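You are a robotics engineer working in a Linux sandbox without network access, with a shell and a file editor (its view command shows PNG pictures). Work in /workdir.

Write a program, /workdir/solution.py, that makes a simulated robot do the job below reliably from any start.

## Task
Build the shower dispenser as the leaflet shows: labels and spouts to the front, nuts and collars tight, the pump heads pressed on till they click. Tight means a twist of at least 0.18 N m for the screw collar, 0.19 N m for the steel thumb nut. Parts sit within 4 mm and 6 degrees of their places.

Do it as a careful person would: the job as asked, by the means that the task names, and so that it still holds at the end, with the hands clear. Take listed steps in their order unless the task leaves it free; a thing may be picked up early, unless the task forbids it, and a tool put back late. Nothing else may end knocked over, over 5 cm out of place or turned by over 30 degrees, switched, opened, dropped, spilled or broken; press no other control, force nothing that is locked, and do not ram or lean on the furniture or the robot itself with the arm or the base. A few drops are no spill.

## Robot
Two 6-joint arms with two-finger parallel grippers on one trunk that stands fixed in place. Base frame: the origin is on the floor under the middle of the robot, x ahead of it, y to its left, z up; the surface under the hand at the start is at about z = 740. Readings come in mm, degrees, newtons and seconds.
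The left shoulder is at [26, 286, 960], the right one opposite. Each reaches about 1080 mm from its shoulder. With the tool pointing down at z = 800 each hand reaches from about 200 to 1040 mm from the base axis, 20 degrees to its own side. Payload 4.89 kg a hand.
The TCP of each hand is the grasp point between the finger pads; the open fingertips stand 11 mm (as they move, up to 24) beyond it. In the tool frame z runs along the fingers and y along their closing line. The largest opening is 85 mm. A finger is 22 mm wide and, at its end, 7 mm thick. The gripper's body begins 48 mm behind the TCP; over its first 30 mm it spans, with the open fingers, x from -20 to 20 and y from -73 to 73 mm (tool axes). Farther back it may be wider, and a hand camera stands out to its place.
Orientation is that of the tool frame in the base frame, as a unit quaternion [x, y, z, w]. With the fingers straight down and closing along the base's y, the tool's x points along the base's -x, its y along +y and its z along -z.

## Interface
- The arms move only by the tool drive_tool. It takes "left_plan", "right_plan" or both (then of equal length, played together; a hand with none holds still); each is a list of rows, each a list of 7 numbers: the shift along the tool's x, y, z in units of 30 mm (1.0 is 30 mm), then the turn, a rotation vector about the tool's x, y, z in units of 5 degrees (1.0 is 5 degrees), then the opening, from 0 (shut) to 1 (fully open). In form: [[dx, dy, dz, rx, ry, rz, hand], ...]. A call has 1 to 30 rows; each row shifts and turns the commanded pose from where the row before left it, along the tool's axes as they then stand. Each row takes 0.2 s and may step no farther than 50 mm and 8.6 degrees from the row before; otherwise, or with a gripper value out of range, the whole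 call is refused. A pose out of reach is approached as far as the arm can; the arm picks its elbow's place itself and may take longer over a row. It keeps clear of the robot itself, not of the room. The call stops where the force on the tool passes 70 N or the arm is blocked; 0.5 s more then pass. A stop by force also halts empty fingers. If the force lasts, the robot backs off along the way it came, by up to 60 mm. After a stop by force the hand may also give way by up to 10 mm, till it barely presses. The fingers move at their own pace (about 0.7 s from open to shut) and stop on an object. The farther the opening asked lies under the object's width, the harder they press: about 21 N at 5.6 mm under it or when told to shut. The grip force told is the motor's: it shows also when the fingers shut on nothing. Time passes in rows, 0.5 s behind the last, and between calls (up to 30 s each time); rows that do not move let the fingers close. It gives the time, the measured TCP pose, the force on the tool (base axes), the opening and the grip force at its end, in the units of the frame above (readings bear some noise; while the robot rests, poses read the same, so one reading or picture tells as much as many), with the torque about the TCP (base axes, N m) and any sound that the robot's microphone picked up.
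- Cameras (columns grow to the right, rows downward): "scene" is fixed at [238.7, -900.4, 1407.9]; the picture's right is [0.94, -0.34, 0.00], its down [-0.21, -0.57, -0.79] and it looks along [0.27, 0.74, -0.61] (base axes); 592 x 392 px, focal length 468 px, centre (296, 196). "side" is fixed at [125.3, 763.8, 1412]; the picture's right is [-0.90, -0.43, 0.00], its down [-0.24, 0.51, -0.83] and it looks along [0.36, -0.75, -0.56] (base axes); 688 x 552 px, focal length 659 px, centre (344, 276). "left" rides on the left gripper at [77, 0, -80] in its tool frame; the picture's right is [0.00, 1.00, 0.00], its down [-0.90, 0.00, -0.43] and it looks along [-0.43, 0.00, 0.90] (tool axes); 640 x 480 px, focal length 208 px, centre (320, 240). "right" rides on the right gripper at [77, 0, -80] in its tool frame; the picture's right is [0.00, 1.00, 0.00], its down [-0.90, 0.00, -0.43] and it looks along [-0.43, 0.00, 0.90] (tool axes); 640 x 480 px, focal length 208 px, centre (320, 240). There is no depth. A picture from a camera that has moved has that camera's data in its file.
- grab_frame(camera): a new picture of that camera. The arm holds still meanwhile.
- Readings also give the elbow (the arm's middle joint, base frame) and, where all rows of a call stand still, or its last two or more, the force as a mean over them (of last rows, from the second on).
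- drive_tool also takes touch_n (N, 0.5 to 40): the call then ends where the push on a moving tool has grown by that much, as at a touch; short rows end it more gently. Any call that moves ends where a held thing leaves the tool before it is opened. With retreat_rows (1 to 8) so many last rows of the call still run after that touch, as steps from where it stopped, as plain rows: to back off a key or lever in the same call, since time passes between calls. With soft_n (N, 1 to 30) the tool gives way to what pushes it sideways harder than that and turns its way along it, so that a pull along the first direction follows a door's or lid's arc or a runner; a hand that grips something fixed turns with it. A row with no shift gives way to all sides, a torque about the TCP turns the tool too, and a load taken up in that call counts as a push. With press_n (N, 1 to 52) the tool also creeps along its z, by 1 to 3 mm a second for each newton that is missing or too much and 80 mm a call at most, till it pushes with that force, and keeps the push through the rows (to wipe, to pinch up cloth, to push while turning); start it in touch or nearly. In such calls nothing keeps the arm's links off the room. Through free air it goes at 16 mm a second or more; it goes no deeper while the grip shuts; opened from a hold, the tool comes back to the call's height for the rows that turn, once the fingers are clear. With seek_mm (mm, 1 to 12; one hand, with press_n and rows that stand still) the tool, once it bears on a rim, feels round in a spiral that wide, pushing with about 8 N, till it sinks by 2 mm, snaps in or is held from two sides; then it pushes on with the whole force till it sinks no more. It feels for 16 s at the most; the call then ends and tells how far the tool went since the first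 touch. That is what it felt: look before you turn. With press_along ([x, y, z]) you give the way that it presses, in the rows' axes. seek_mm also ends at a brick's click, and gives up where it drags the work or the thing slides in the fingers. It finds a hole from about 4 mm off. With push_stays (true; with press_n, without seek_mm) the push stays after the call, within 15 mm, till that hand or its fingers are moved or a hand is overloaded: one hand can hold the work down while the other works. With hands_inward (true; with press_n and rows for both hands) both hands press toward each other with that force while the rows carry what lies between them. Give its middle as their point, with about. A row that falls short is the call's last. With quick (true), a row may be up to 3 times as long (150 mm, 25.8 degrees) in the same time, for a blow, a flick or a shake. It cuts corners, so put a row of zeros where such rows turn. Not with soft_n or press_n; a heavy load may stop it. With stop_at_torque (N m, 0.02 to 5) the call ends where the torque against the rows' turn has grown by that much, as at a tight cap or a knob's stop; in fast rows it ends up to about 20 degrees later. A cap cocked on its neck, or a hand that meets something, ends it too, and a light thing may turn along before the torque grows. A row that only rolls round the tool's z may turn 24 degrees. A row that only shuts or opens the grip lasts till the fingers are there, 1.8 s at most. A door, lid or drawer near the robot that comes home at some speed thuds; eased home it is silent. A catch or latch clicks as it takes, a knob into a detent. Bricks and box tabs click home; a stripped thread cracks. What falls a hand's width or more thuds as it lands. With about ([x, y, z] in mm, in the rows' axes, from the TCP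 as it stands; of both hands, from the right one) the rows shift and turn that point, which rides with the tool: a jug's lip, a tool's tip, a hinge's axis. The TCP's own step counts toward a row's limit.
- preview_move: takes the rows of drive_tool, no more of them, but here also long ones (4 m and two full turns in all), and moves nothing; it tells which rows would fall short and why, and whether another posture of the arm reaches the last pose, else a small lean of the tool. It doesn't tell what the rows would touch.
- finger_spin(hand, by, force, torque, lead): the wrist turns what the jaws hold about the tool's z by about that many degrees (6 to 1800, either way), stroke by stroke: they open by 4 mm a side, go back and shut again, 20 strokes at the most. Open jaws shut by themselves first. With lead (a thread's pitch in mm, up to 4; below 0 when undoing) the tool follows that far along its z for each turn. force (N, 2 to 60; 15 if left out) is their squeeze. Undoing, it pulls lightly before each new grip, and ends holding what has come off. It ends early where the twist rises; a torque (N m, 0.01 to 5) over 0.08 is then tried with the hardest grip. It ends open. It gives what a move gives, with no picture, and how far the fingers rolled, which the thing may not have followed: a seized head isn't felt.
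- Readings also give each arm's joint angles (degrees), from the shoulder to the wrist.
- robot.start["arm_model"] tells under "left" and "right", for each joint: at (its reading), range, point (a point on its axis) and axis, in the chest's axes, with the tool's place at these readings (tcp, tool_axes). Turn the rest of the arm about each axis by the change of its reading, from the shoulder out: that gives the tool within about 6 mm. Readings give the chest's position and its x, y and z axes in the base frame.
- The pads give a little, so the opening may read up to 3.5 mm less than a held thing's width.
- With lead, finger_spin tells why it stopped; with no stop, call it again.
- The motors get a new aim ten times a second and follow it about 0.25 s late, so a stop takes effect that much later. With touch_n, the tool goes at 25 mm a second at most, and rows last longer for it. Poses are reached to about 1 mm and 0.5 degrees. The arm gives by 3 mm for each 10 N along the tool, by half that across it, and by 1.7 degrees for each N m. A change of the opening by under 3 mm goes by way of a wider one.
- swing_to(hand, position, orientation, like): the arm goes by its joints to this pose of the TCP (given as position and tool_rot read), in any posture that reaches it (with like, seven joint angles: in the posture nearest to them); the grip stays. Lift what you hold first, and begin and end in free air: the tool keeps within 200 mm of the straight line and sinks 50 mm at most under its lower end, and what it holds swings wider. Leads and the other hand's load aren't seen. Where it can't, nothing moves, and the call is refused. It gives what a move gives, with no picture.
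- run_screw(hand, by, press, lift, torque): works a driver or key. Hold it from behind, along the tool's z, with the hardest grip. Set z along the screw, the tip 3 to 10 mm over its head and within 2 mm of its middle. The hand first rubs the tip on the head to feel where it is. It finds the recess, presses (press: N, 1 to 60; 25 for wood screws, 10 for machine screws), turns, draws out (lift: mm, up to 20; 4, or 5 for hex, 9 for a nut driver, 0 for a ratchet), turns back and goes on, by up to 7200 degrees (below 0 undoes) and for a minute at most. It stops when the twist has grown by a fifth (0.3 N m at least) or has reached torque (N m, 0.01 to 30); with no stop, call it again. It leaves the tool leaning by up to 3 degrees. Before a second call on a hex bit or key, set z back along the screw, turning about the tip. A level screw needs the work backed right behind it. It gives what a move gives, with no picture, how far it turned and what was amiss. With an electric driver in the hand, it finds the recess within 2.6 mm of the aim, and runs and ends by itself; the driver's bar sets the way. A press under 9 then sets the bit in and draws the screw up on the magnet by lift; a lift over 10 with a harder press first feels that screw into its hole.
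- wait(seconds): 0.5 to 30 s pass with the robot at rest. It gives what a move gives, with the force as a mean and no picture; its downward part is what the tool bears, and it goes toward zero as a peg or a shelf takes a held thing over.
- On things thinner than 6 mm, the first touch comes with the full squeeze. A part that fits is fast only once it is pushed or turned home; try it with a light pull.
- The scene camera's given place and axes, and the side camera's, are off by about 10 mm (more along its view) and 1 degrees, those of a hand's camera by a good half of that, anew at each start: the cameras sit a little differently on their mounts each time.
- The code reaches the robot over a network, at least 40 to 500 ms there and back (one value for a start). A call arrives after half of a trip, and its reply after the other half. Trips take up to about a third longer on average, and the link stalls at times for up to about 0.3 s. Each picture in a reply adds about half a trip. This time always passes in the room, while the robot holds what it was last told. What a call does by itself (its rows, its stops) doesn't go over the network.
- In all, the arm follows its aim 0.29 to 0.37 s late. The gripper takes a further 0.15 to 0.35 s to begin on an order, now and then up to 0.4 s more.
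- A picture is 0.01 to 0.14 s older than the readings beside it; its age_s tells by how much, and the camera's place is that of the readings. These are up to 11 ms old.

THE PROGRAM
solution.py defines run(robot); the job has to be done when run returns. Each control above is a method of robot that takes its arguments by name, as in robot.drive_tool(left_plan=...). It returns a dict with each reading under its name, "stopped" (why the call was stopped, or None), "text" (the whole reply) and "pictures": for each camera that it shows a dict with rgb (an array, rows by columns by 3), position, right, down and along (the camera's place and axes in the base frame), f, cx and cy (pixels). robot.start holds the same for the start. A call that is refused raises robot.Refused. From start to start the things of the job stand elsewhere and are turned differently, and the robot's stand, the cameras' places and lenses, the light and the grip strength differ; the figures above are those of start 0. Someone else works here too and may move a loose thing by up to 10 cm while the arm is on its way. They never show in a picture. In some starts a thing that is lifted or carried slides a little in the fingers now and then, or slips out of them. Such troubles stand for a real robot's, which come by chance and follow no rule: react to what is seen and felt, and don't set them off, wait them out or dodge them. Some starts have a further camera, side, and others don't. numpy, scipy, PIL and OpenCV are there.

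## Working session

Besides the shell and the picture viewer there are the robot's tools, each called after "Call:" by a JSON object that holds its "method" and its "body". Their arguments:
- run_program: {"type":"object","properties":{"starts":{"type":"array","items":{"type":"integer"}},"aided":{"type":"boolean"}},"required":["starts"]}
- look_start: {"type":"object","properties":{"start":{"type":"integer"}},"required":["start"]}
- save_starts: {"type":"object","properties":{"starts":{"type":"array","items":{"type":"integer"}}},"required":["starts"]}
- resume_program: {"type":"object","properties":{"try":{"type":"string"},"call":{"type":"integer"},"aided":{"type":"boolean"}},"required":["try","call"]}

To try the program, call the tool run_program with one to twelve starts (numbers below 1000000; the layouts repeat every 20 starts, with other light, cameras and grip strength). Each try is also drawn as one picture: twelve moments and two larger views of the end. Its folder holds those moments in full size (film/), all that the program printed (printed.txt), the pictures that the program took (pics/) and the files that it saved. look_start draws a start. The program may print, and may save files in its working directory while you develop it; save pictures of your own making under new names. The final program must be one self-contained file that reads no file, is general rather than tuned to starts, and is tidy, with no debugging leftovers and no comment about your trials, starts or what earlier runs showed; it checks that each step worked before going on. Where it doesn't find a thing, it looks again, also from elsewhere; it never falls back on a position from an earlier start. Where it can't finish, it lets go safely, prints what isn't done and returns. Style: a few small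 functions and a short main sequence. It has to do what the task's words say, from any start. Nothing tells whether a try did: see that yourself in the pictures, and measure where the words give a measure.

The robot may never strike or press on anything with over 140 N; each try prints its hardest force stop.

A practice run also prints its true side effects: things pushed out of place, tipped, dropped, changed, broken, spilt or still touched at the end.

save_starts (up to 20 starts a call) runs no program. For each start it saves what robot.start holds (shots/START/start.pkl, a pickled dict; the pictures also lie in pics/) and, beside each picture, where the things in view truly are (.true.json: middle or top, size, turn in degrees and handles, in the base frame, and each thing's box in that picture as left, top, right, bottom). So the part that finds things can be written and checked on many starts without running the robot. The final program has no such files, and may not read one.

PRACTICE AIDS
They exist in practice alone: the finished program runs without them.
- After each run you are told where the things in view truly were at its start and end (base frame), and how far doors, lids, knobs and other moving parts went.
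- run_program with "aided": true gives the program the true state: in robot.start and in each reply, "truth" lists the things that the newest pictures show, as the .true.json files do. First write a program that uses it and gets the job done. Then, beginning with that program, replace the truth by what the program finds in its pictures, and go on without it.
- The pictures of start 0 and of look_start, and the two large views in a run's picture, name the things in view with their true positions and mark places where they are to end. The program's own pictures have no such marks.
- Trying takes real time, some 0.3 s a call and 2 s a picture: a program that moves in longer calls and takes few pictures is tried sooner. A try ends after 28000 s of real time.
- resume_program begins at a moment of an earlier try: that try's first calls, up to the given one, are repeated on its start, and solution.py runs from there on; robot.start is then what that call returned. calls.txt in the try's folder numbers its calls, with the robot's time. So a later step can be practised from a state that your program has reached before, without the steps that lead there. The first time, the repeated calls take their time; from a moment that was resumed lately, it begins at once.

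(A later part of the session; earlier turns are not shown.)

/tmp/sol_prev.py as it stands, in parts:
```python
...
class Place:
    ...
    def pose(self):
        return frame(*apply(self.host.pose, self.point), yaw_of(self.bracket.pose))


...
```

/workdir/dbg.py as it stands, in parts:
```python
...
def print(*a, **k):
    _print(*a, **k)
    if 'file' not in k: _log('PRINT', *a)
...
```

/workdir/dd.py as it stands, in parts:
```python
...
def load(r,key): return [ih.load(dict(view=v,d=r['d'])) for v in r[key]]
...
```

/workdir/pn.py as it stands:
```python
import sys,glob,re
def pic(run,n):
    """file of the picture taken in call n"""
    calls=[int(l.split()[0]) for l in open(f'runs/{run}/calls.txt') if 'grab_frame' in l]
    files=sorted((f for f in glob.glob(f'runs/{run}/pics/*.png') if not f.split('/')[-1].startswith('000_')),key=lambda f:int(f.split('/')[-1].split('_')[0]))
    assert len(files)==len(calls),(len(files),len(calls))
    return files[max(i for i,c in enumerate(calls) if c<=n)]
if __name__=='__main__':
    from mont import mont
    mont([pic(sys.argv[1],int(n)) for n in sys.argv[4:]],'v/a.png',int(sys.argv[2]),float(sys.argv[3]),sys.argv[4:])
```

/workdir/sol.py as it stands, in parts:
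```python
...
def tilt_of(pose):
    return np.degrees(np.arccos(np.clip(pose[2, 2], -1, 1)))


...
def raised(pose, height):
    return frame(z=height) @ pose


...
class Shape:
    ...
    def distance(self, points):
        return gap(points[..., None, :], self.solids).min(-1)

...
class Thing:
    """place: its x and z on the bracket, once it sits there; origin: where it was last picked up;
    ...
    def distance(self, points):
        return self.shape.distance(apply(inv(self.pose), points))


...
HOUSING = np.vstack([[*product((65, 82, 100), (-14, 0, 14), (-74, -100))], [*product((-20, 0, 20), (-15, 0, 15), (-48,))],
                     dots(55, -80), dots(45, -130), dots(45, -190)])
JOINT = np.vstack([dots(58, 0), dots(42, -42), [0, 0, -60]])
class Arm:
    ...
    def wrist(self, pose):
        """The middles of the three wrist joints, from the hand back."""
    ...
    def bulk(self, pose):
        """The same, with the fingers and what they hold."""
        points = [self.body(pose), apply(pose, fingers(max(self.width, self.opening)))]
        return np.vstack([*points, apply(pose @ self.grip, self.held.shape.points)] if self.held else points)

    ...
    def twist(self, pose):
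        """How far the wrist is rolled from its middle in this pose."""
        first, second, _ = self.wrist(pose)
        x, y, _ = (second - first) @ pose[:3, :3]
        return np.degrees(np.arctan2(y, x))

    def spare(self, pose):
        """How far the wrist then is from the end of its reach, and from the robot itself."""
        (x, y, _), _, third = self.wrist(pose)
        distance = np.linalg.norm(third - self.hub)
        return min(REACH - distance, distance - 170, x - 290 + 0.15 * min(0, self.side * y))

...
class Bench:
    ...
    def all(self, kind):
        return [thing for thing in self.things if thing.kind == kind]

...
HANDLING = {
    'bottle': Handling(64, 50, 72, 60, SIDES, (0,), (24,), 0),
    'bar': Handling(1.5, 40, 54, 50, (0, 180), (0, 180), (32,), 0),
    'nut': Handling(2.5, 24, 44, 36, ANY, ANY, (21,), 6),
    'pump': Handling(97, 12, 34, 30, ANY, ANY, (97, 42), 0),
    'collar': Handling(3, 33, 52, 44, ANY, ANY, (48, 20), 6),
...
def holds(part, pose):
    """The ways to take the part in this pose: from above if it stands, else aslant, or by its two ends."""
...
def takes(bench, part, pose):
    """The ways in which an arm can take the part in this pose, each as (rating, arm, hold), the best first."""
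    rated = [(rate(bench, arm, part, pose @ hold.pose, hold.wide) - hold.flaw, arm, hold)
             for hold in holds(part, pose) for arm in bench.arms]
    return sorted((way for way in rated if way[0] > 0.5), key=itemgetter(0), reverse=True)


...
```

View /workdir/v/a.png

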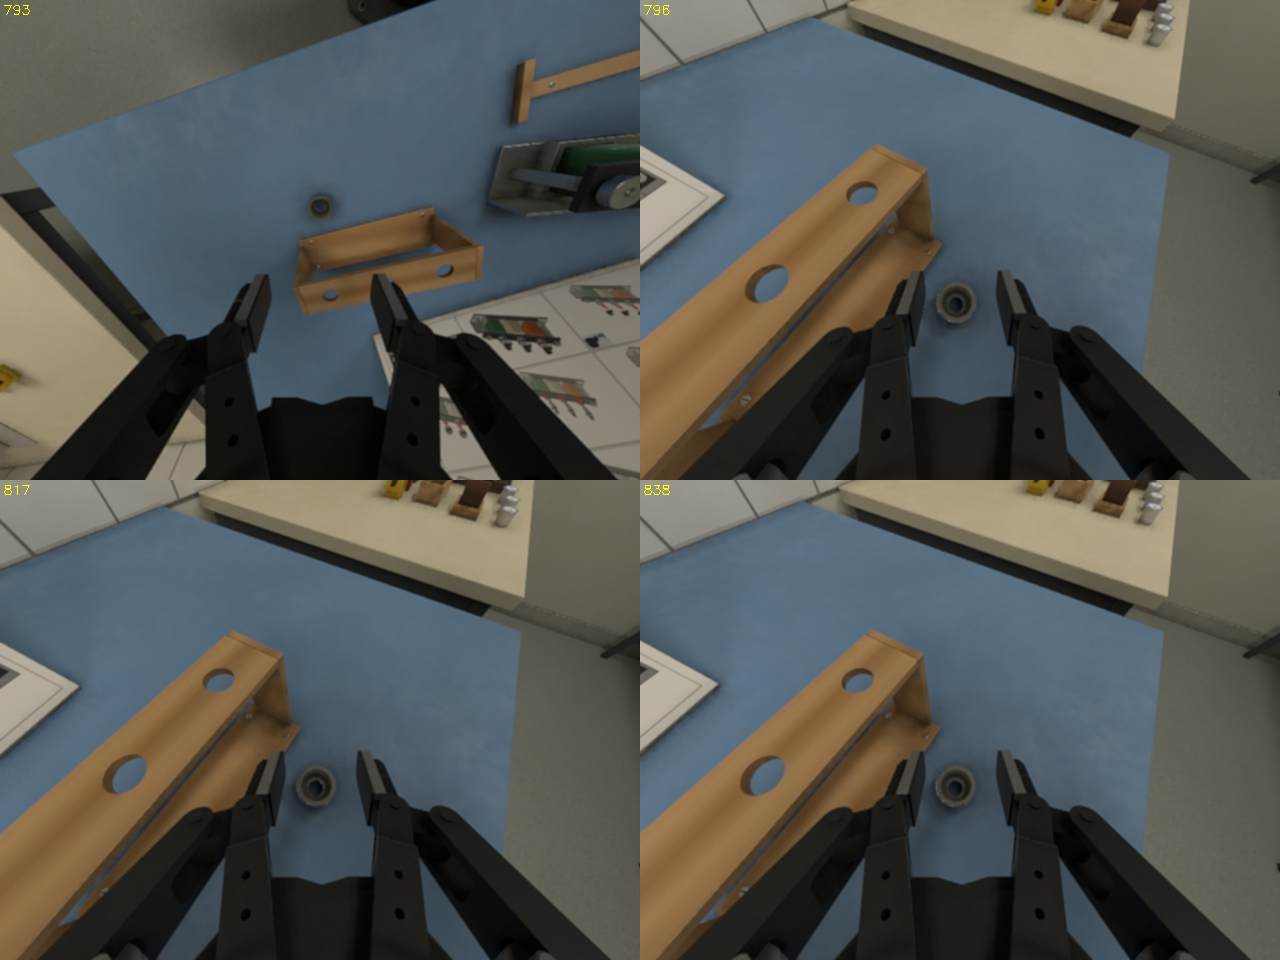

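```bash
cd /workdir; cat > tw2.py <<'E'
import sys,pickle
from sol import *
class R: start=pickle.load(open('shots/0/start.pkl','rb'))
run,N=sys.argv[1],int(sys.argv[2])
for n,k,c,p0,p,q,others,opt,views,truth in pickle.load(open(f'runs/{run}/snaps.pkl','rb')):
    if n==N:
        b=Bench(R);tool=views[0][1];arm=b.arms['left' in views[0][0]]
        for dz in (0,-10,-25,-55):
            T=raised(tool,dz);print(dz,T[:3,3].round(),T[:3,2].round(2),T[:3,0].round(2),'wrist',np.round(arm.wrist(T)).tolist(),'twist',round(arm.twist(T)))
            for kk,pp,cc,pl in others:
                d=Thing(kk,pp).distance(arm.bulk(T))
                if d.min()<60: print('    ',kk,pp[:3,3].round(),d.min().round(1),arm.bulk(T)[d.argmin()].round(),d.argmin())
        break
E
python tw2.py 030_start200 796; python tw2.py 029_start188 873; python -c "
from sol import *
print(len(HOUSING),len(JOINT))"; cat tw.py | head -40
```

```text
0 [ 520. -438.  819.] [ 0.37 -0.71 -0.6 ] [ 0.35 -0.5   0.8 ] wrist [[431.0, -267.0, 965.0], [344.0, -271.0, 917.0], [351.0, -405.0, 917.0]] twist 132
     rack [ 599. -399.  740.] 1.3 [ 577. -390.  841.] 709
-10 [ 520. -438.  809.] [ 0.37 -0.71 -0.6 ] [ 0.35 -0.5   0.8 ] wrist [[431.0, -267.0, 955.0], [344.0, -271.0, 907.0], [351.0, -405.0, 907.0]] twist 132
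     rack [ 599. -399.  740.] -0.0 [ 578. -385.  835.] 711
-25 [ 520. -438.  794.] [ 0.37 -0.71 -0.6 ] [ 0.35 -0.5   0.8 ] wrist [[431.0, -267.0, 940.0], [344.0, -271.0, 892.0], [351.0, -405.0, 892.0]] twist 132
     rack [ 599. -399.  740.] 5.3 [ 573. -378.  831.] 767
-55 [ 520. -438.  764.] [ 0.37 -0.71 -0.6 ] [ 0.35 -0.5   0.8 ] wrist [[431.0, -267.0, 910.0], [344.0, -271.0, 862.0], [351.0, -405.0, 862.0]] twist 132
     rack [ 599. -399.  740.] 3.7 [ 566. -418.  750.] 605
0 [563. -95. 836.] [-0.47  0.34 -0.81] [ 0.73 -0.37 -0.58] wrist [[677.0, -177.0, 1032.0], [589.0, -192.0, 1077.0], [612.0, -324.0, 1077.0]] twist 148
     bar [675.  12. 833.] 3.0 [ 677. -145.  839.] 12
     rack [ 598. -250.  740.] 14.4 [ 569. -149.  853.] 582
     bracket [675.  12. 740.] 20.4 [ 677. -145.  839.] 12
     bottle [675.  12. 748.] 50.1 [624. -46. 858.] 711
     bottle [684. -65. 748.] 36.2 [639. -58. 874.] 771
     pump [684. -65. 769.] 35.6 [639. -58. 874.] 771
     nut [ 692. -124.  841.] 14.7 [ 677. -145.  839.] 12
-10 [563. -95. 826.] [-0.47  0.34 -0.81] [ 0.73 -0.37 -0.58] wrist [[677.0, -177.0, 1022.0], [589.0, -192.0, 1067.0], [612.0, -324.0, 1067.0]] twist 148
     bar [675.  12. 833.] 5.1 [ 677. -145.  829.] 12
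     rack [ 598. -250.  740.] 6.7 [ 573. -151.  846.] 584
     bracket [675.  12. 740.] 19.5 [ 677. -145.  829.] 12
     bottle [675.  12. 748.] 45.9 [624. -46. 848.] 711
     bottle [684. -65. 748.] 33.6 [639. -58. 864.] 771
     pump [684. -65. 769.] 33.9 [639. -58. 864.] 771
     nut [ 692. -124.  841.] 16.0 [ 677. -147.  860.] 7
-25 [563. -95. 811.] [-0.47  0.34 -0.81] [ 0.73 -0.37 -0.58] wrist [[677.0, -177.0, 1007.0], [589.0, -192.0, 1052.0], [612.0, -324.0, 1052.0]] twist 148
     bar [675.  12. 833.] 6.7 [ 677. -147.  845.] 7
     rack [ 598. -250.  740.] -2.1 [ 579. -156.  837.] 588
     bracket [675.  12. 740.] 19.5 [ 677. -145.  814.] 12
     bottle [675.  12. 748.] 43.3 [627. -48. 836.] 763
     bottle [684. -65. 748.] 24.7 [639. -58. 849.] 771
     pump [684. -65. 769.] 35.9 [643. -89. 865.] 65
     nut [ 692. -124.  841.] 15.1 [ 677. -147.  845.] 7
-55 [563. -95. 781.] [-0.47  0.34 -0.81] [ 0.73 -0.37 -0.58] wrist [[677.0, -177.0, 977.0], [589.0, -192.0, 1022.0], [612.0, -324.0, 1022.0]] twist 148
     bar [675.  12. 833.] 12.1 [ 664. -141.  825.] 1
     rack [ 598. -250.  740.] -4.0 [ 582. -158.  811.] 590
     bracket [675.  12. 740.] 19.5 [ 677. -145.  784.] 12
     bottle [675.  12. 748.] 43.1 [627. -48. 806.] 763
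     bottle [684. -65. 748.] 17.2 [646. -95. 831.] 66
     pump [684. -65. 769.] 40.1 [643. -89. 835.] 65
     nut [ 692. -124.  841.] 19.9 [ 664. -132.  866.] 108
151 87
import pickle,numpy as np,time
from sol import *
s=pickle.load(open('shots/0/start.pkl','rb'))
class R: start=s
rng=np.random.default_rng(0)
for name in('left','right'):
    m=s['arm_model'][name];arm=Arm(R,name)
    print(name,[np.round(r) for r in m['range']],m['at'])
    for k in range(6):
        d=rng.uniform(-45,45,len(m['at']))*(np.array([r[1]-r[0] for r in m['range']])>1)
        T=np.eye(4);P=[]
        for a,p,dd in zip(m['axis'],m['point'],d):
            P.append(apply(T,p)+[0,0,960]);T=T@frame(*p)@nudge([0,0,0,*np.array(a)*dd])@frame(*-np.array(p))
        tool=np.eye(4);tool[:3,:3]=np.array(m['tool_axes']).T;tool[:3,3]=m['tcp'];tool=frame(z=960)@T@tool
        print(np.round(d),'tilt',round(180-tilt_of(tool)),'twist',round(arm.twist(tool),1),round(m['at'][-1]+d[-1],1),np.round(arm.wrist(tool)).tolist(),np.round(P[-3:]).tolist())
```

```bash
cd /workdir; python pn.py 030_start207 2 1 730 732 734 736; sed -n 3,5p runs/030_start207/log.txt | cut -c1-400; grep -B8 "head has left" runs/030_start207/log.txt | cut -c1-200
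```

```text
[72 #47] take_stock bar(514.2,50.0,752.0 y-90.0 t0.0) rest(514.2,50.0,740.0 y-90.0 t0.0) leaflet(849.7,54.2,740.0 y-89.6 t0.0) rack(648.2,-250.4,740.0 y-90.0 t0.0) bracket(630.1,12.6,740.0 y-93.7 t0.0) bottle(594.2,547.8,740.0 y-124.6 t0.0) bottle(664.7,227.0,740.0 y-125.4 t0.0) bottle(759.1,183.2,740.0 y-124.3 t0.0) pump(649.2,-250.0,748.0 y-88.1 t0.0) pump(649.0,-190.0,748.0 y-87.2 t0.0) pump(64
[72 #47] make_room 
[103 #50] spot_assembly r8 True sc 0.76 q 0.81 (629.8,12.6,740.0 y-93.7 t0.0) err[-0.2, 0.4, -0.2] Tyaw -94.0 Ttilt 0
[1462 #645] install ==== head grey (603.0,322.7,740.0 y-69.6 t0.0) -> (0.0, 141) (629.8,11.9,881.0 y-93.7 t0.0)
[1466 #648] spot head r12 True sc 0.67 q 0.91 (603.2,323.0,740.0 y-69.9 t0.0) err[0.2, 0.0, -0.4] Tyaw -69.0 Ttilt 0
[1466 #648] spot head r12 True sc 0.7 q 0.83 (490.0,358.7,740.0 y-84.6 t0.0) err[-0.7, 0.6, -0.4] Tyaw -85.0 Ttilt 0
[1466 #648] grasp left (0.0,0.0,26.6 y75.0 t180.0) w24 hand (603.2,323.0,766.6 y5.1 t180.0) twist 1
[1467 #650] spot head r12 True sc 0.73 q 0.85 (602.7,323.0,740.0 y-69.0 t0.0) err[-0.3, -0.2, -0.4] Tyaw -69.0 Ttilt 0
[1470 #652]     l  {'touch_n': 8} [602.4, 323.0, 766.5] F [0.3, 0.2, 0.1] w 44.5 
[1475 #656]     l  {'touch_n': 20} [602.5, 323.2, 776.9] F [0.0, -0.4, -1.1] w 24.5 
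[1480 #659]     l  {} [637.5, 69.5, 959.5] F [0.6, 1.3, -0.3] w 0.0 heard: thud | stopped in row 8 (left hand): the held thing left the tool; the commanded pose is now the measured one
[1480 #659] PRINT Trouble: the head has left the fingers.
```

View /workdir/v/a.png

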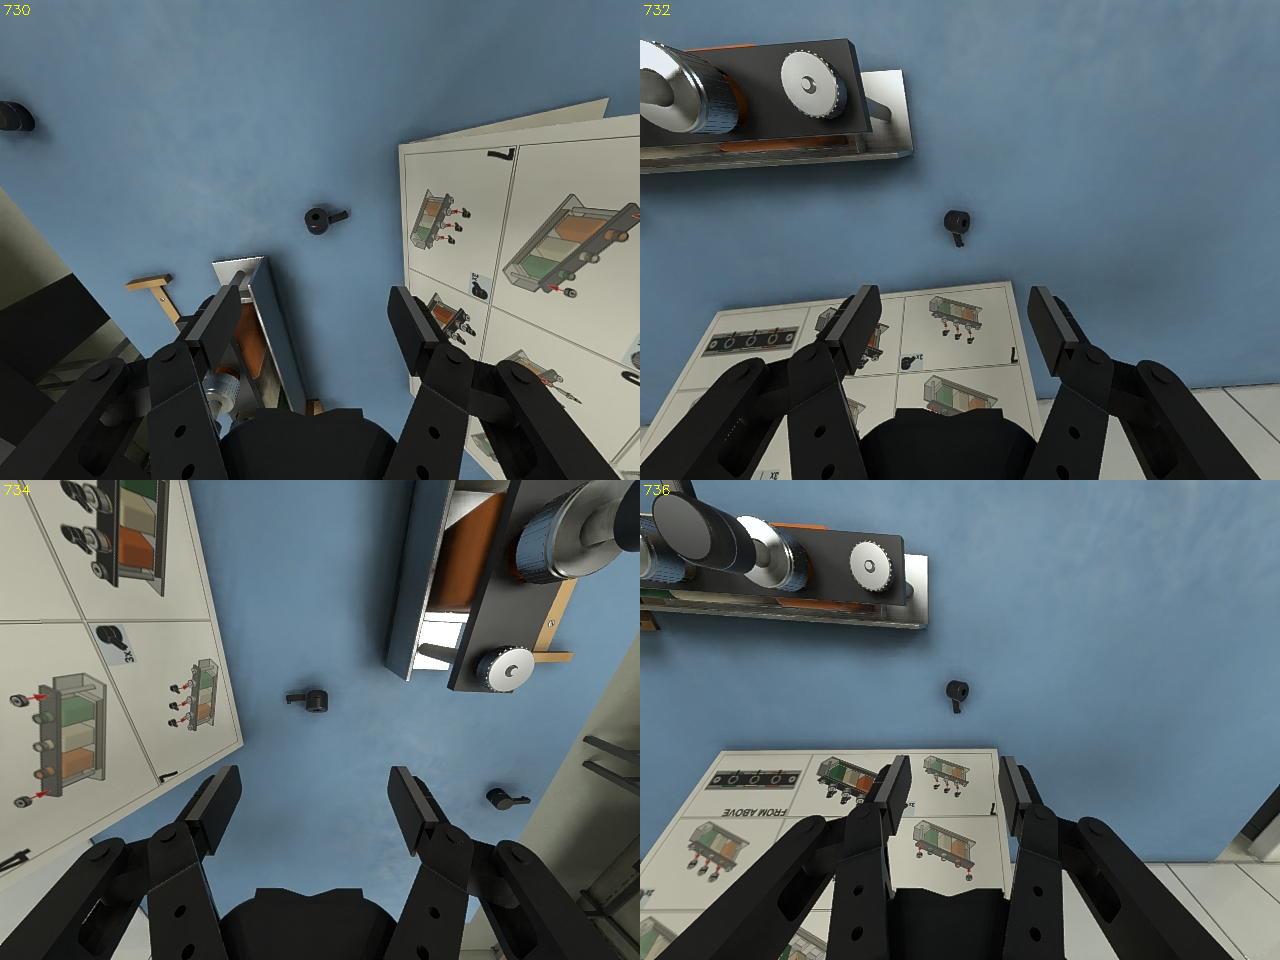

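```bash
cd /workdir; export OMP_NUM_THREADS=1 OPENBLAS_NUM_THREADS=1; python tp4.py 030_start207 030_start205 030_start208; cat > tp5.py <<'E'
import sys,time,pickle
from sol import *
class R: start=pickle.load(open('shots/0/start.pkl','rb'))
def d(arm,hand): return f"{arm.name[0]} tilt{180-tilt_of(hand):.0f} cam{hand[2,0]:+.1f} cl{hand[2,1]:+.1f} tw{arm.twist(hand):.0f} sp{arm.spare(hand):.0f}"
def scene(run,N):
  for n,k,c,p0,p,q,others,opt,views,truth in pickle.load(open(f'runs/{run}/snaps.pkl','rb')):
    if n==N and k in HANDLING:
        b=Bench(R);b.things=[]
        for kk,pp,cc,pl in others: t=Thing(kk,pp,cc);t.place=pl;b.things.append(t)
        part=Thing(k,p,c);b.things.append(part);b.bracket=b.all('bracket')[0];return b,part
if __name__=='__main__':
    b,part=scene(sys.argv[1],int(sys.argv[2]));p=part.pose;print(p.round(2))
    H=holds(part,p);print(len(H))
    for r,arm,h in takes(b,part,p)[:30]: print(round(r,1),h.width,h.pose[:3,3].round(),h.pose[:3,2].round(1),h.pose[:3,1].round(1),d(arm,p@h.pose))
E
python tp5.py 030_start207 736;  grep -A14 "Tyaw -71.0 Ttilt 0" runs/030_start205/log.txt | cut -c1-190 | head -40
```

```text
030_start207 #672 head at [750. 202. 755.] t127: 36 takes best 11.2 21.8s
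030_start205 #642 head at [720. 352. 752.] t89: 11 takes best 11.8 || #0 w19.3 11.8 l tilt19 cam+0.3 tw21 sp175 -> l tilt0 cam-0.0 tw6 sp220 lands [529. -98.] y60 t90 1.1s
030_start205 #684 head at [ 534. -103.  752.] t89: 43 takes best 11.9 || #0 w24 7.5 l tilt37 cam-0.6 tw-93 sp196 -> l tilt54 cam+0.8 tw104 sp270 lands [ 504. -150.] y-105 t0 2.7s
[[ 1.9000e-01 -9.8000e-01 -3.0000e-02  7.5038e+02]
 [-5.8000e-01 -9.0000e-02 -8.1000e-01  2.1017e+02]
 [ 7.9000e-01  1.7000e-01 -5.9000e-01  7.6078e+02]
 [ 0.0000e+00  0.0000e+00  0.0000e+00  1.0000e+00]]
42
11.1 24 [ 17.  -0. -15.] [-0.8  0.   0.6] [-0. -1.  0.] l tilt10 cam+0.0 cl-0.2 tw-79 sp148
11.1 24 [21. -0. -9.] [-1.   0.   0.3] [-0. -1. -0.] l tilt21 cam+0.3 cl-0.2 tw-73 sp115
11.0 24 [ 13.  -0. -19.] [-0.6  0.   0.8] [-0. -1. -0.] l tilt20 cam-0.3 cl-0.2 tw-85 sp177
11.0 24 [ 17.  -0. -15.] [-0.8 -0.   0.6] [-0.  1.  0.] l tilt10 cam-0.0 cl+0.2 tw101 sp148
11.0 24 [ 13.  -0. -19.] [-0.6 -0.   0.8] [-0.  1.  0.] l tilt20 cam+0.3 cl+0.2 tw95 sp177
10.9 24 [21. -0. -9.] [-1.  -0.   0.3] [-0.  1.  0.] l tilt21 cam-0.3 cl+0.2 tw107 sp115
10.9 24 [  7.  -0. -23.] [-0.3 -0.   1. ] [-0.  1.  0.] l tilt36 cam+0.6 cl+0.2 tw89 sp201
10.8 24 [  7.  -0. -23.] [-0.3  0.   1. ] [-0. -1. -0.] l tilt36 cam-0.6 cl-0.2 tw-91 sp201
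10.8 24 [22.  0. -2.] [-1.  0. -0.] [-0. -1. -0.] l tilt38 cam+0.6 cl-0.2 tw-65 sp82
10.7 24 [ -0.   0. -24.] [ 0. -0.  1.] [-0.  1.  0.] l tilt54 cam+0.8 cl+0.2 tw80 sp216
10.7 24 [  6.  -0. -12.] [-0.3 -0.   1. ] [-0.  1.  0.] l tilt36 cam+0.6 cl+0.2 tw89 sp201
10.6 24 [  6.  -0. -12.] [-0.3  0.   1. ] [-0. -1. -0.] l tilt36 cam-0.6 cl-0.2 tw-91 sp201
10.5 24 [22.  0. -2.] [-1. -0. -0.] [-0.  1.  0.] l tilt38 cam-0.6 cl+0.2 tw115 sp82
10.5 24 [  0.  -0. -13.] [ 0. -0.  1.] [-0.  1.  0.] l tilt54 cam+0.8 cl+0.2 tw81 sp217
10.3 24 [22.  0. -2.] [-1. -0. -0.] [-0.  1.  0.] r tilt38 cam-0.6 cl+0.2 tw66 sp34
10.3 24 [21. -0.  5.] [-1.   0.  -0.3] [-0. -1. -0.] l tilt55 cam+0.8 cl-0.2 tw-53 sp47
10.1 24 [21. -0.  5.] [-1.   0.  -0.3] [-0. -1. -0.] r tilt55 cam+0.8 cl-0.2 tw-117 sp63
10.1 24 [22.  0. -2.] [-1.  0. -0.] [-0. -1. -0.] r tilt38 cam+0.6 cl-0.2 tw-114 sp34
9.7 24 [  3.   6. -23.] [-0.2 -0.3  1. ] [-0.9  0.5 -0. ] l tilt43 cam+0.3 cl-0.6 tw41 sp282
9.7 24 [  6.  11. -19.] [-0.3 -0.5  0.8] [-0.9  0.5 -0. ] l tilt37 cam+0.1 cl-0.6 tw55 sp312
9.7 24 [  1.   0. -24.] [-0.  0.  1.] [-0.9  0.5 -0. ] l tilt54 cam+0.5 cl-0.6 tw20 sp216
9.2 24 [  0.   7. -23.] [-0.  -0.3  1. ] [-1.  0. -0.] l tilt52 cam-0.0 cl-0.8 tw13 sp297
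9.2 24 [  1.   0. -25.] [-0.  0.  1.] [-1.  0. -0.] l tilt54 cam+0.2 cl-0.8 tw-10 sp216
9.1 24 [  3.  -6. -23.] [-0.2  0.3  1. ] [-0.9 -0.5 -0. ] l tilt50 cam-0.1 cl-0.8 tw-49 sp126
9.1 24 [  2.   0. -25.] [-0.  0.  1.] [-0.9 -0.5 -0. ] l tilt54 cam-0.3 cl-0.8 tw-40 sp216
9.0 24 [  2.  13. -21.] [-0.  -0.6  0.8] [-1.  0.  0.] l tilt55 cam-0.2 cl-0.8 tw35 sp293
9.0 24 [  4.  -6. -25.] [0.  0.3 1. ] [-1.  0. -0.] l tilt59 cam+0.3 cl-0.8 tw-28 sp114
8.9 24 [  5.  17. -15.] [-0.2 -0.8  0.6] [ 1.  -0.3  0. ] l tilt50 cam+0.3 cl+0.7 tw-124 sp273
8.9 24 [  3.  12. -19.] [-0.2 -0.6  0.8] [ 1.  -0.3  0. ] l tilt46 cam+0.0 cl+0.7 tw-135 sp296
8.7 24 [  2.   6. -23.] [-0.1 -0.3  1. ] [ 1.  -0.3  0. ] l tilt48 cam-0.2 cl+0.7 tw-152 sp292
[1605 #712] spot head r12 True sc 0.21 q 0.68 (500.3,-147.6,740.0 y-82.4 t0.0) err[-0.3, 2.9, -0.4] Tyaw -71.0 Ttilt 0
[1605 #712] grasp left (0.0,0.0,26.6 y-60.0 t180.0) w24 hand (500.3,-147.6,766.6 y-142.4 t180.0) twist -101
[1609 #714] spot head r12 True sc 0.67 q 0.84 (500.2,-147.8,740.0 y-70.3 t0.0) err[0.2, 0.3, -0.4] Tyaw -71.0 Ttilt 0
[1612 #716]     l  {'touch_n': 8} [500.2, -147.2, 766.9] F [0.1, 0.0, -0.2] w 44.1 
[1617 #720]     l  {'touch_n': 20} [500.6, -148.3, 776.6] F [-0.3, -0.1, -0.1] w 24.3 
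[1625 #725] spot_assembly r8 True sc 0.59 q 0.62 (665.4,147.8,740.0 y89.7 t0.0) err[-0.6, 0.8, -0.2] Tyaw 90.0 Ttilt 0
[1627 #727] regard head slid 0.0 sc 0 q 0.94 w 24.3 in hand [0.4, 0.0, 0.5] lean x-0.2 y0.1 turn -60.0 (665.4,147.5,919.5 y89.9 t0.2) err[0.1, 0.4, -0.8] Tyaw 89.0 Ttilt 0
[1634 #735] regard head slid 0.0 sc 0 q 0.97 w 24.3 in hand [0.4, 0.0, -0.9] lean x-0.2 y0.1 turn -60.0 (665.1,147.6,896.2 y89.4 t0.0) err[-0.2, -0.5, -0.1] Tyaw 90.0 Ttilt 1
[1636 #736]     l  {'touch_n': 5} [666.2, 147.9, 911.6] F [-0.8, 0.1, -1.2] w 24.3 stopped in row 5 (left hand): TOUCH
[1636 #736] offer head rests 4.9 off 0.3
[1639 #738] grasp left (0.0,0.0,26.6 y-60.0 t180.0) w24 hand (665.4,147.8,912.6 y29.7 t180.0) twist 42
[1640 #740] spot head r12 True sc 0.71 q 0.72 (664.9,147.9,886.0 y89.6 t0.0) err[-0.4, -0.2, 0.6] Tyaw 90.0 Ttilt 1
[1643 #742]     l  {'touch_n': 8} [665.3, 147.9, 914.2] F [0.7, -0.4, -0.3] w 43.8 
[1652 #750]     l  {'touch_n': 19} [666.0, 148.0, 908.6] F [-3.5, 1.5, 20.3] w 24.6 heard: snap
[1658 #754] spot_assembly r8 True sc 0.58 q 0.58 (665.5,148.1,740.0 y89.7 t0.0) err[-0.5, 1.1, -0.2] Tyaw 90.0 Ttilt 0
[1658 #754] confirm head True sc 0.72 q 0.78 err[0.2, -0.0, -0.4] Tyaw 91.0 Ttilt 1 yaw 89.7
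[1658 #754] install ==== head grey (639.9,348.0,740.0 y-96.3 t0.0) -> (-78.0, 141) (665.1,70.1,881.0 y89.7 t0.0)
```

```bash
cd /workdir; for s in 200 202 207 208; do echo == $s; grep "identify\|has left\|set_down\|left the tool" runs/030_start$s/log.txt | grep -v "err\[[-0-9.]*[0-9][0-9][0-9]\.\|fell short" | cut -c1-150 | head -36; done
```

```text
== 200
[240 #113]     l  {} [714.5, 253.9, 970.3] F [0.2, -0.2, 0.4] w 0.3 stopped in row 3 (left hand): the held thing left the tool; the commanded pose is 
[240 #113] PRINT Trouble: the bottle has left the fingers.
[254 #119] identify bottle 150 q 0.81 (682.6,232.9,765.5 y-141.3 t89.6)  err[-0.3, -0.3, 0.9] Tyaw 128.0 Ttilt 90
[288 #125] identify bottle 30 q 0.87 (682.2,232.2,765.0 y-141.7 t90.4)  err[-0.9, -0.6, -0.4] Tyaw 128.0 Ttilt 90
[335 #143] set_down (613.8,150.0,740.0 y-45.0 t0.0) hand (611.4,152.3,809.3 y136.2 t126.2) twist 83
[418 #179]     r  {} [570.8, -74.7, 968.5] F [0.2, -0.1, 0.1] w 0.1 stopped in row 6 (right hand): the held thing left the tool; the commanded pose is
[418 #179] PRINT Trouble: the bottle has left the fingers.
[430 #185] identify bottle 150 q 0.60 (584.0,-47.1,792.8 y-111.6 t90.8)  err[0.3, -0.4, 1.0] Tyaw 104.0 Ttilt 90
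[464 #191] identify bottle 30 q 0.57 (583.3,-47.2,792.1 y-111.1 t90.2)  err[-0.0, -0.7, 1.0] Tyaw 104.0 Ttilt 90
[505 #204] set_down (673.8,-90.0,740.0 y135.0 t0.0) hand (684.0,-99.9,851.1 y-39.7 t125.7) twist -24
[643 #287] set_down (613.8,150.0,740.0 y-15.0 t0.0) hand (613.9,149.9,824.4 y-15.3 t179.5) twist -2
[1728 #703]     r  {} [571.6, -173.3, 968.7] F [0.6, 0.2, -0.1] w 0.0 heard: thud | stopped in row 7 (right hand): the held thing left the tool; the c
[1728 #703] PRINT Trouble: the collar has left the fingers.
[1740 #709] identify collar 150 q 0.69 (558.8,-233.0,745.1 y79.9 t87.5)  err[-11.6, -149.1, -111.5] Tyaw -85.0 Ttilt 0
[1773 #716] identify collar 30 q 0.59 (519.6,-198.1,739.1 y-9.6 t89.9)  err[-43.5, -124.6, -117.9] Tyaw -85.0 Ttilt 0
[1803 #722] identify collar 150 q 0.62 (533.7,-106.4,760.0 y-10.1 t89.8)  err[-29.4, -33.0, -96.9] Tyaw -85.0 Ttilt 0
[1841 #731] identify collar 30 q 0.32 (552.1,-109.0,760.8 y170.5 t103.4)  err[-28.6, -32.5, -98.3] Tyaw -85.0 Ttilt 0
[2081 #785] identify collar 150 q 0.63 (527.7,-450.8,758.0 y2.7 t177.4)  err[0.3, 0.1, 0.0] Tyaw -11.0 Ttilt 180
[2113 #791] identify collar 30 q 0.68 (527.8,-450.8,757.6 y0.1 t175.9)  err[0.2, 0.1, -0.4] Tyaw -11.0 Ttilt 180
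[2166 #806] identify collar 150 q 0.67 (527.9,-450.8,756.8 y56.3 t176.6)  err[0.4, 0.3, -1.2] Tyaw -11.0 Ttilt 180
[2198 #812] identify collar 30 q 0.66 (527.9,-450.5,757.1 y-1.6 t176.4)  err[0.4, 0.2, -0.9] Tyaw -11.0 Ttilt 180
[2257 #827] identify collar 150 q 0.69 (527.8,-451.0,756.5 y0.1 t176.8)  err[0.3, 0.1, -1.4] Tyaw -11.0 Ttilt 180
[2290 #833] identify collar 30 q 0.65 (527.8,-450.6,757.9 y58.9 t175.9)  err[0.2, 0.2, -0.0] Tyaw -11.0 Ttilt 180
[2347 #848] identify collar 150 q 0.70 (528.1,-451.0,757.0 y0.5 t176.0)  err[0.4, 0.2, -1.0] Tyaw -11.0 Ttilt 180
[2381 #854] identify collar 30 q 0.62 (528.0,-450.8,757.2 y0.5 t177.1)  err[0.5, 0.1, -0.8] Tyaw -11.0 Ttilt 180
[2410 #860] identify collar 150 q 0.64 (527.7,-451.1,759.1 y3.0 t174.8)  err[-0.1, -0.2, 1.1] Tyaw -11.0 Ttilt 180
[2443 #866] identify collar 30 q 0.62 (528.0,-450.6,757.2 y41.1 t176.5)  err[0.5, 0.1, -0.8] Tyaw -11.0 Ttilt 180
[2475 #874] identify collar 150 q 0.57 (534.0,-104.2,764.2 y-9.5 t89.6)  err[-29.1, -30.7, -92.8] Tyaw -85.0 Ttilt 0
[2514 #883] identify collar 30 q 0.54 (534.8,-103.9,763.5 y-9.1 t87.0)  err[-28.3, -30.3, -93.1] Tyaw -85.0 Ttilt 0
[3146 #1023] set_down (549.3,202.2,756.5 y-120.0 t90.0) hand (546.2,196.4,769.6 y59.9 t144.4) twist 18
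[3204 #1059] identify collar 150 q 0.50 (557.0,213.2,745.1 y-143.4 t32.8)  err[1.4, 1.9, -3.3] Tyaw 151.0 Ttilt 90
[3238 #1065] identify collar 30 q 0.84 (547.9,200.5,755.8 y60.3 t90.1)  err[0.3, 0.3, -0.2] Tyaw 151.0 Ttilt 90
[3279 #1077] set_down (613.8,150.0,740.0 y-150.0 t0.0) hand (627.3,157.9,762.0 y29.9 t126.0) twist 20
== 202
[169 #79]     l  {} [653.4, 24.8, 906.9] F [0.6, 0.3, -1.0] w 0.2 stopped in row 15 (left hand): the held thing left the tool; the commanded pose is n
[169 #79] PRINT Trouble: the bottle has left the fingers.
[182 #87] identify bottle 150 q 0.75 (717.6,-9.2,762.6 y-75.4 t89.4)  err[0.8, -0.6, -1.8] Tyaw 15.0 Ttilt 90
[221 #98] identify bottle 30 q 0.76 (716.8,-8.4,764.9 y-75.1 t90.7)  err[0.2, 0.2, -0.7] Tyaw 15.0 Ttilt 90
[265 #111] set_down (450.8,-330.0,740.0 y-75.0 t0.0) hand (449.6,-325.1,806.5 y-75.1 t126.3) twist -102
[450 #221]     l  {} [810.1, 287.2, 859.7] F [-0.6, 0.0, 0.6] w 23.7 stopped in row 3 (left hand): the held thing left the tool; the commanded pose is
[450 #221] PRINT Trouble: the bottle has left the fingers.
[463 #229] identify bottle 150 q 0.57 (812.7,291.7,739.6 y44.0 t0.4)  err[-0.1, -0.0, -1.1] Tyaw -134.0 Ttilt 0
[497 #235] identify bottle 30 q 0.54 (812.5,293.2,739.6 y-46.3 t0.6)  err[-0.1, 0.7, -1.1] Tyaw -134.0 Ttilt 0
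== 207
[252 #150]     l  {} [708.4, 85.6, 969.2] F [-0.2, 0.6, -0.5] w 0.0 heard: thud | stopped in row 14 (left hand): the held thing left the tool; the com
[252 #150] PRINT Trouble: the bottle has left the fingers.
[263 #156] identify bottle 150 q 0.67 (725.6,119.8,740.4 y-4.6 t0.3)  err[-0.4, 0.0, 0.7] Tyaw 85.0 Ttilt 0
[293 #162] identify bottle 30 q 0.69 (726.5,119.8,740.6 y-5.5 t0.6)  err[-0.1, 0.0, 0.9] Tyaw 85.0 Ttilt 0
[439 #253] identify nut 150 q 0.89 (778.8,411.5,739.5 y-0.2 t5.4)  err[1.2, 0.2, -0.6] Tyaw -110.0 Ttilt 0
[466 #259] identify nut 30 q 0.94 (777.6,410.6,738.5 y0.4 t1.3)  err[0.4, -0.4, -1.5] Tyaw -110.0 Ttilt 0
[1480 #659]     l  {} [637.5, 69.5, 959.5] F [0.6, 1.3, -0.3] w 0.0 heard: thud | stopped in row 8 (left hand): the held thing left the tool; the comm
[1480 #659] PRINT Trouble: the head has left the fingers.
[1490 #665] identify head 150 q 0.53 (749.0,209.6,759.5 y97.2 t112.8)  err[-0.0, -0.9, 0.9] Tyaw -72.0 Ttilt 127
[1522 #672] identify head 30 q 0.62 (750.2,210.0,760.6 y-87.5 t126.8)  err[-22.7, -1.2, 3.1] Tyaw -72.0 Ttilt 127
[1657 #703] identify head 30 q 0.41 (869.4,-145.5,741.1 y-161.4 t107.5)  err[96.3, -340.5, -7.2] Tyaw -72.0 Ttilt 127
[1690 #713] identify head 150 q 0.39 (400.7,195.5,755.8 y-173.3 t110.8)  err[-70.6, -151.4, -2.4] Tyaw -85.0 Ttilt 0
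[1725 #720] identify head 30 q 0.30 (394.1,224.4,753.6 y-179.4 t85.3)  err[-75.4, -121.0, 5.6] Tyaw -85.0 Ttilt 0
[1756 #728] identify head 150 q 0.79 (750.2,209.7,760.7 y94.9 t127.6)  err[0.4, 0.1, -0.0] Tyaw -72.0 Ttilt 127
[1789 #734] identify head 30 q 0.80 (750.2,210.0,760.8 y95.1 t126.1)  err[0.4, 0.2, 0.1] Tyaw -72.0 Ttilt 127
[1842 #744] identify head 150 q 0.56 (749.7,203.6,740.2 y98.0 t17.8)  err[0.1, -0.8, -2.8] Tyaw -72.0 Ttilt 127
[1875 #750] identify head 30 q 0.63 (750.0,209.7,760.8 y-88.0 t127.9)  err[-22.8, -1.3, 2.7] Tyaw -72.0 Ttilt 127
[1902 #756] identify head 150 q 0.65 (746.9,200.2,737.9 y93.5 t15.6)  err[-0.5, -3.4, -8.5] Tyaw -72.0 Ttilt 127
[1931 #762] identify head 30 q 0.58 (750.1,209.9,760.5 y-84.8 t127.1)  err[-22.5, -1.8, 3.4] Tyaw -72.0 Ttilt 127
[1997 #779] identify head 30 q 0.43 (848.2,-146.3,749.7 y172.7 t96.6)  err[97.8, -341.1, 3.7] Tyaw -72.0 Ttilt 127
[2062 #796] identify head 30 q 0.32 (393.0,170.2,746.2 y8.8 t76.1)  err[-75.0, -196.9, -6.3] Tyaw -85.0 Ttilt 0
[2221 #836] identify head 150 q 0.36 (410.4,362.6,849.3 y-59.6 t90.0)  err[-73.8, -8.7, 99.2] Tyaw -85.0 Ttilt 0
[2256 #843] identify head 30 q 0.36 (396.1,324.1,727.4 y3.0 t90.2)  err[-72.7, -43.8, -20.3] Tyaw -85.0 Ttilt 0
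[2290 #852] identify head 150 q 0.45 (864.0,-145.8,759.6 y-179.9 t102.4)  err[93.6, -337.9, 1.9] Tyaw -72.0 Ttilt 127
[2591 #917] identify head 150 q 0.71 (750.0,209.8,761.0 y90.1 t127.3)  err[0.7, -0.8, 2.1] Tyaw -72.0 Ttilt 127
[2624 #923] identify head 30 q 0.79 (750.3,210.0,760.6 y95.2 t126.4)  err[0.5, 0.3, -0.1] Tyaw -72.0 Ttilt 127
[2686 #933] identify head 150 q 0.70 (750.0,210.0,760.6 y90.2 t125.3)  err[0.9, -0.8, 2.4] Tyaw -72.0 Ttilt 127
[2728 #939] identify head 30 q 0.70 (749.9,209.8,760.9 y92.6 t127.2)  err[0.4, -0.4, 1.1] Tyaw -72.0 Ttilt 127
[2798 #949] identify head 150 q 0.61 (750.5,210.1,760.6 y-90.9 t126.2)  err[-22.7, -0.5, 2.7] Tyaw -72.0 Ttilt 127
[2831 #955] identify head 30 q 0.79 (750.4,209.8,760.6 y95.1 t126.0)  err[0.7, 0.0, -0.0] Tyaw -72.0 Ttilt 127
[2889 #965] identify head 150 q 0.74 (750.2,209.8,760.8 y90.4 t127.5)  err[0.8, -0.7, 1.8] Tyaw -72.0 Ttilt 127
[2921 #971] identify head 30 q 0.79 (750.3,209.9,760.3 y95.2 t126.2)  err[0.6, 0.2, -0.3] Tyaw -72.0 Ttilt 127
[2978 #981] identify head 150 q 0.72 (750.2,210.1,760.9 y91.2 t125.8)  err[0.9, -0.5, 2.0] Tyaw -72.0 Ttilt 127
[3011 #987] identify head 30 q 0.75 (750.1,209.7,760.7 y92.4 t127.4)  err[0.6, -0.5, 0.9] Tyaw -72.0 Ttilt 127
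== 208
[333 #161] PRINT Trouble: the bottle has left the fingers.
[350 #169] identify bottle 150 q 0.69 (572.4,74.6,739.9 y-9.1 t0.9)  err[0.6, -0.1, -0.9] Tyaw -8.0 Ttilt 0
[383 #175] identify bottle 30 q 0.65 (571.9,74.9,739.4 y-9.2 t0.3)  err[0.6, -0.1, -1.3] Tyaw -8.0 Ttilt 0
[535 #254]     l  {} [667.5, 175.8, 925.4] F [0.3, 0.5, -0.9] w 0.0 stopped in row 6 (left hand): the held thing left the tool; the commanded pose is 
[535 #254] PRINT Trouble: the nut has left the fingers.
[551 #262] identify nut 150 q 0.89 (658.3,298.9,739.0 y0.6 t9.0)  err[-0.2, 0.9, -1.1] Tyaw -35.0 Ttilt 0
[581 #269] identify nut 30 q 0.93 (658.6,296.5,738.6 y-2.5 t3.0)  err[-0.0, -0.4, -1.4] Tyaw -35.0 Ttilt 0
```

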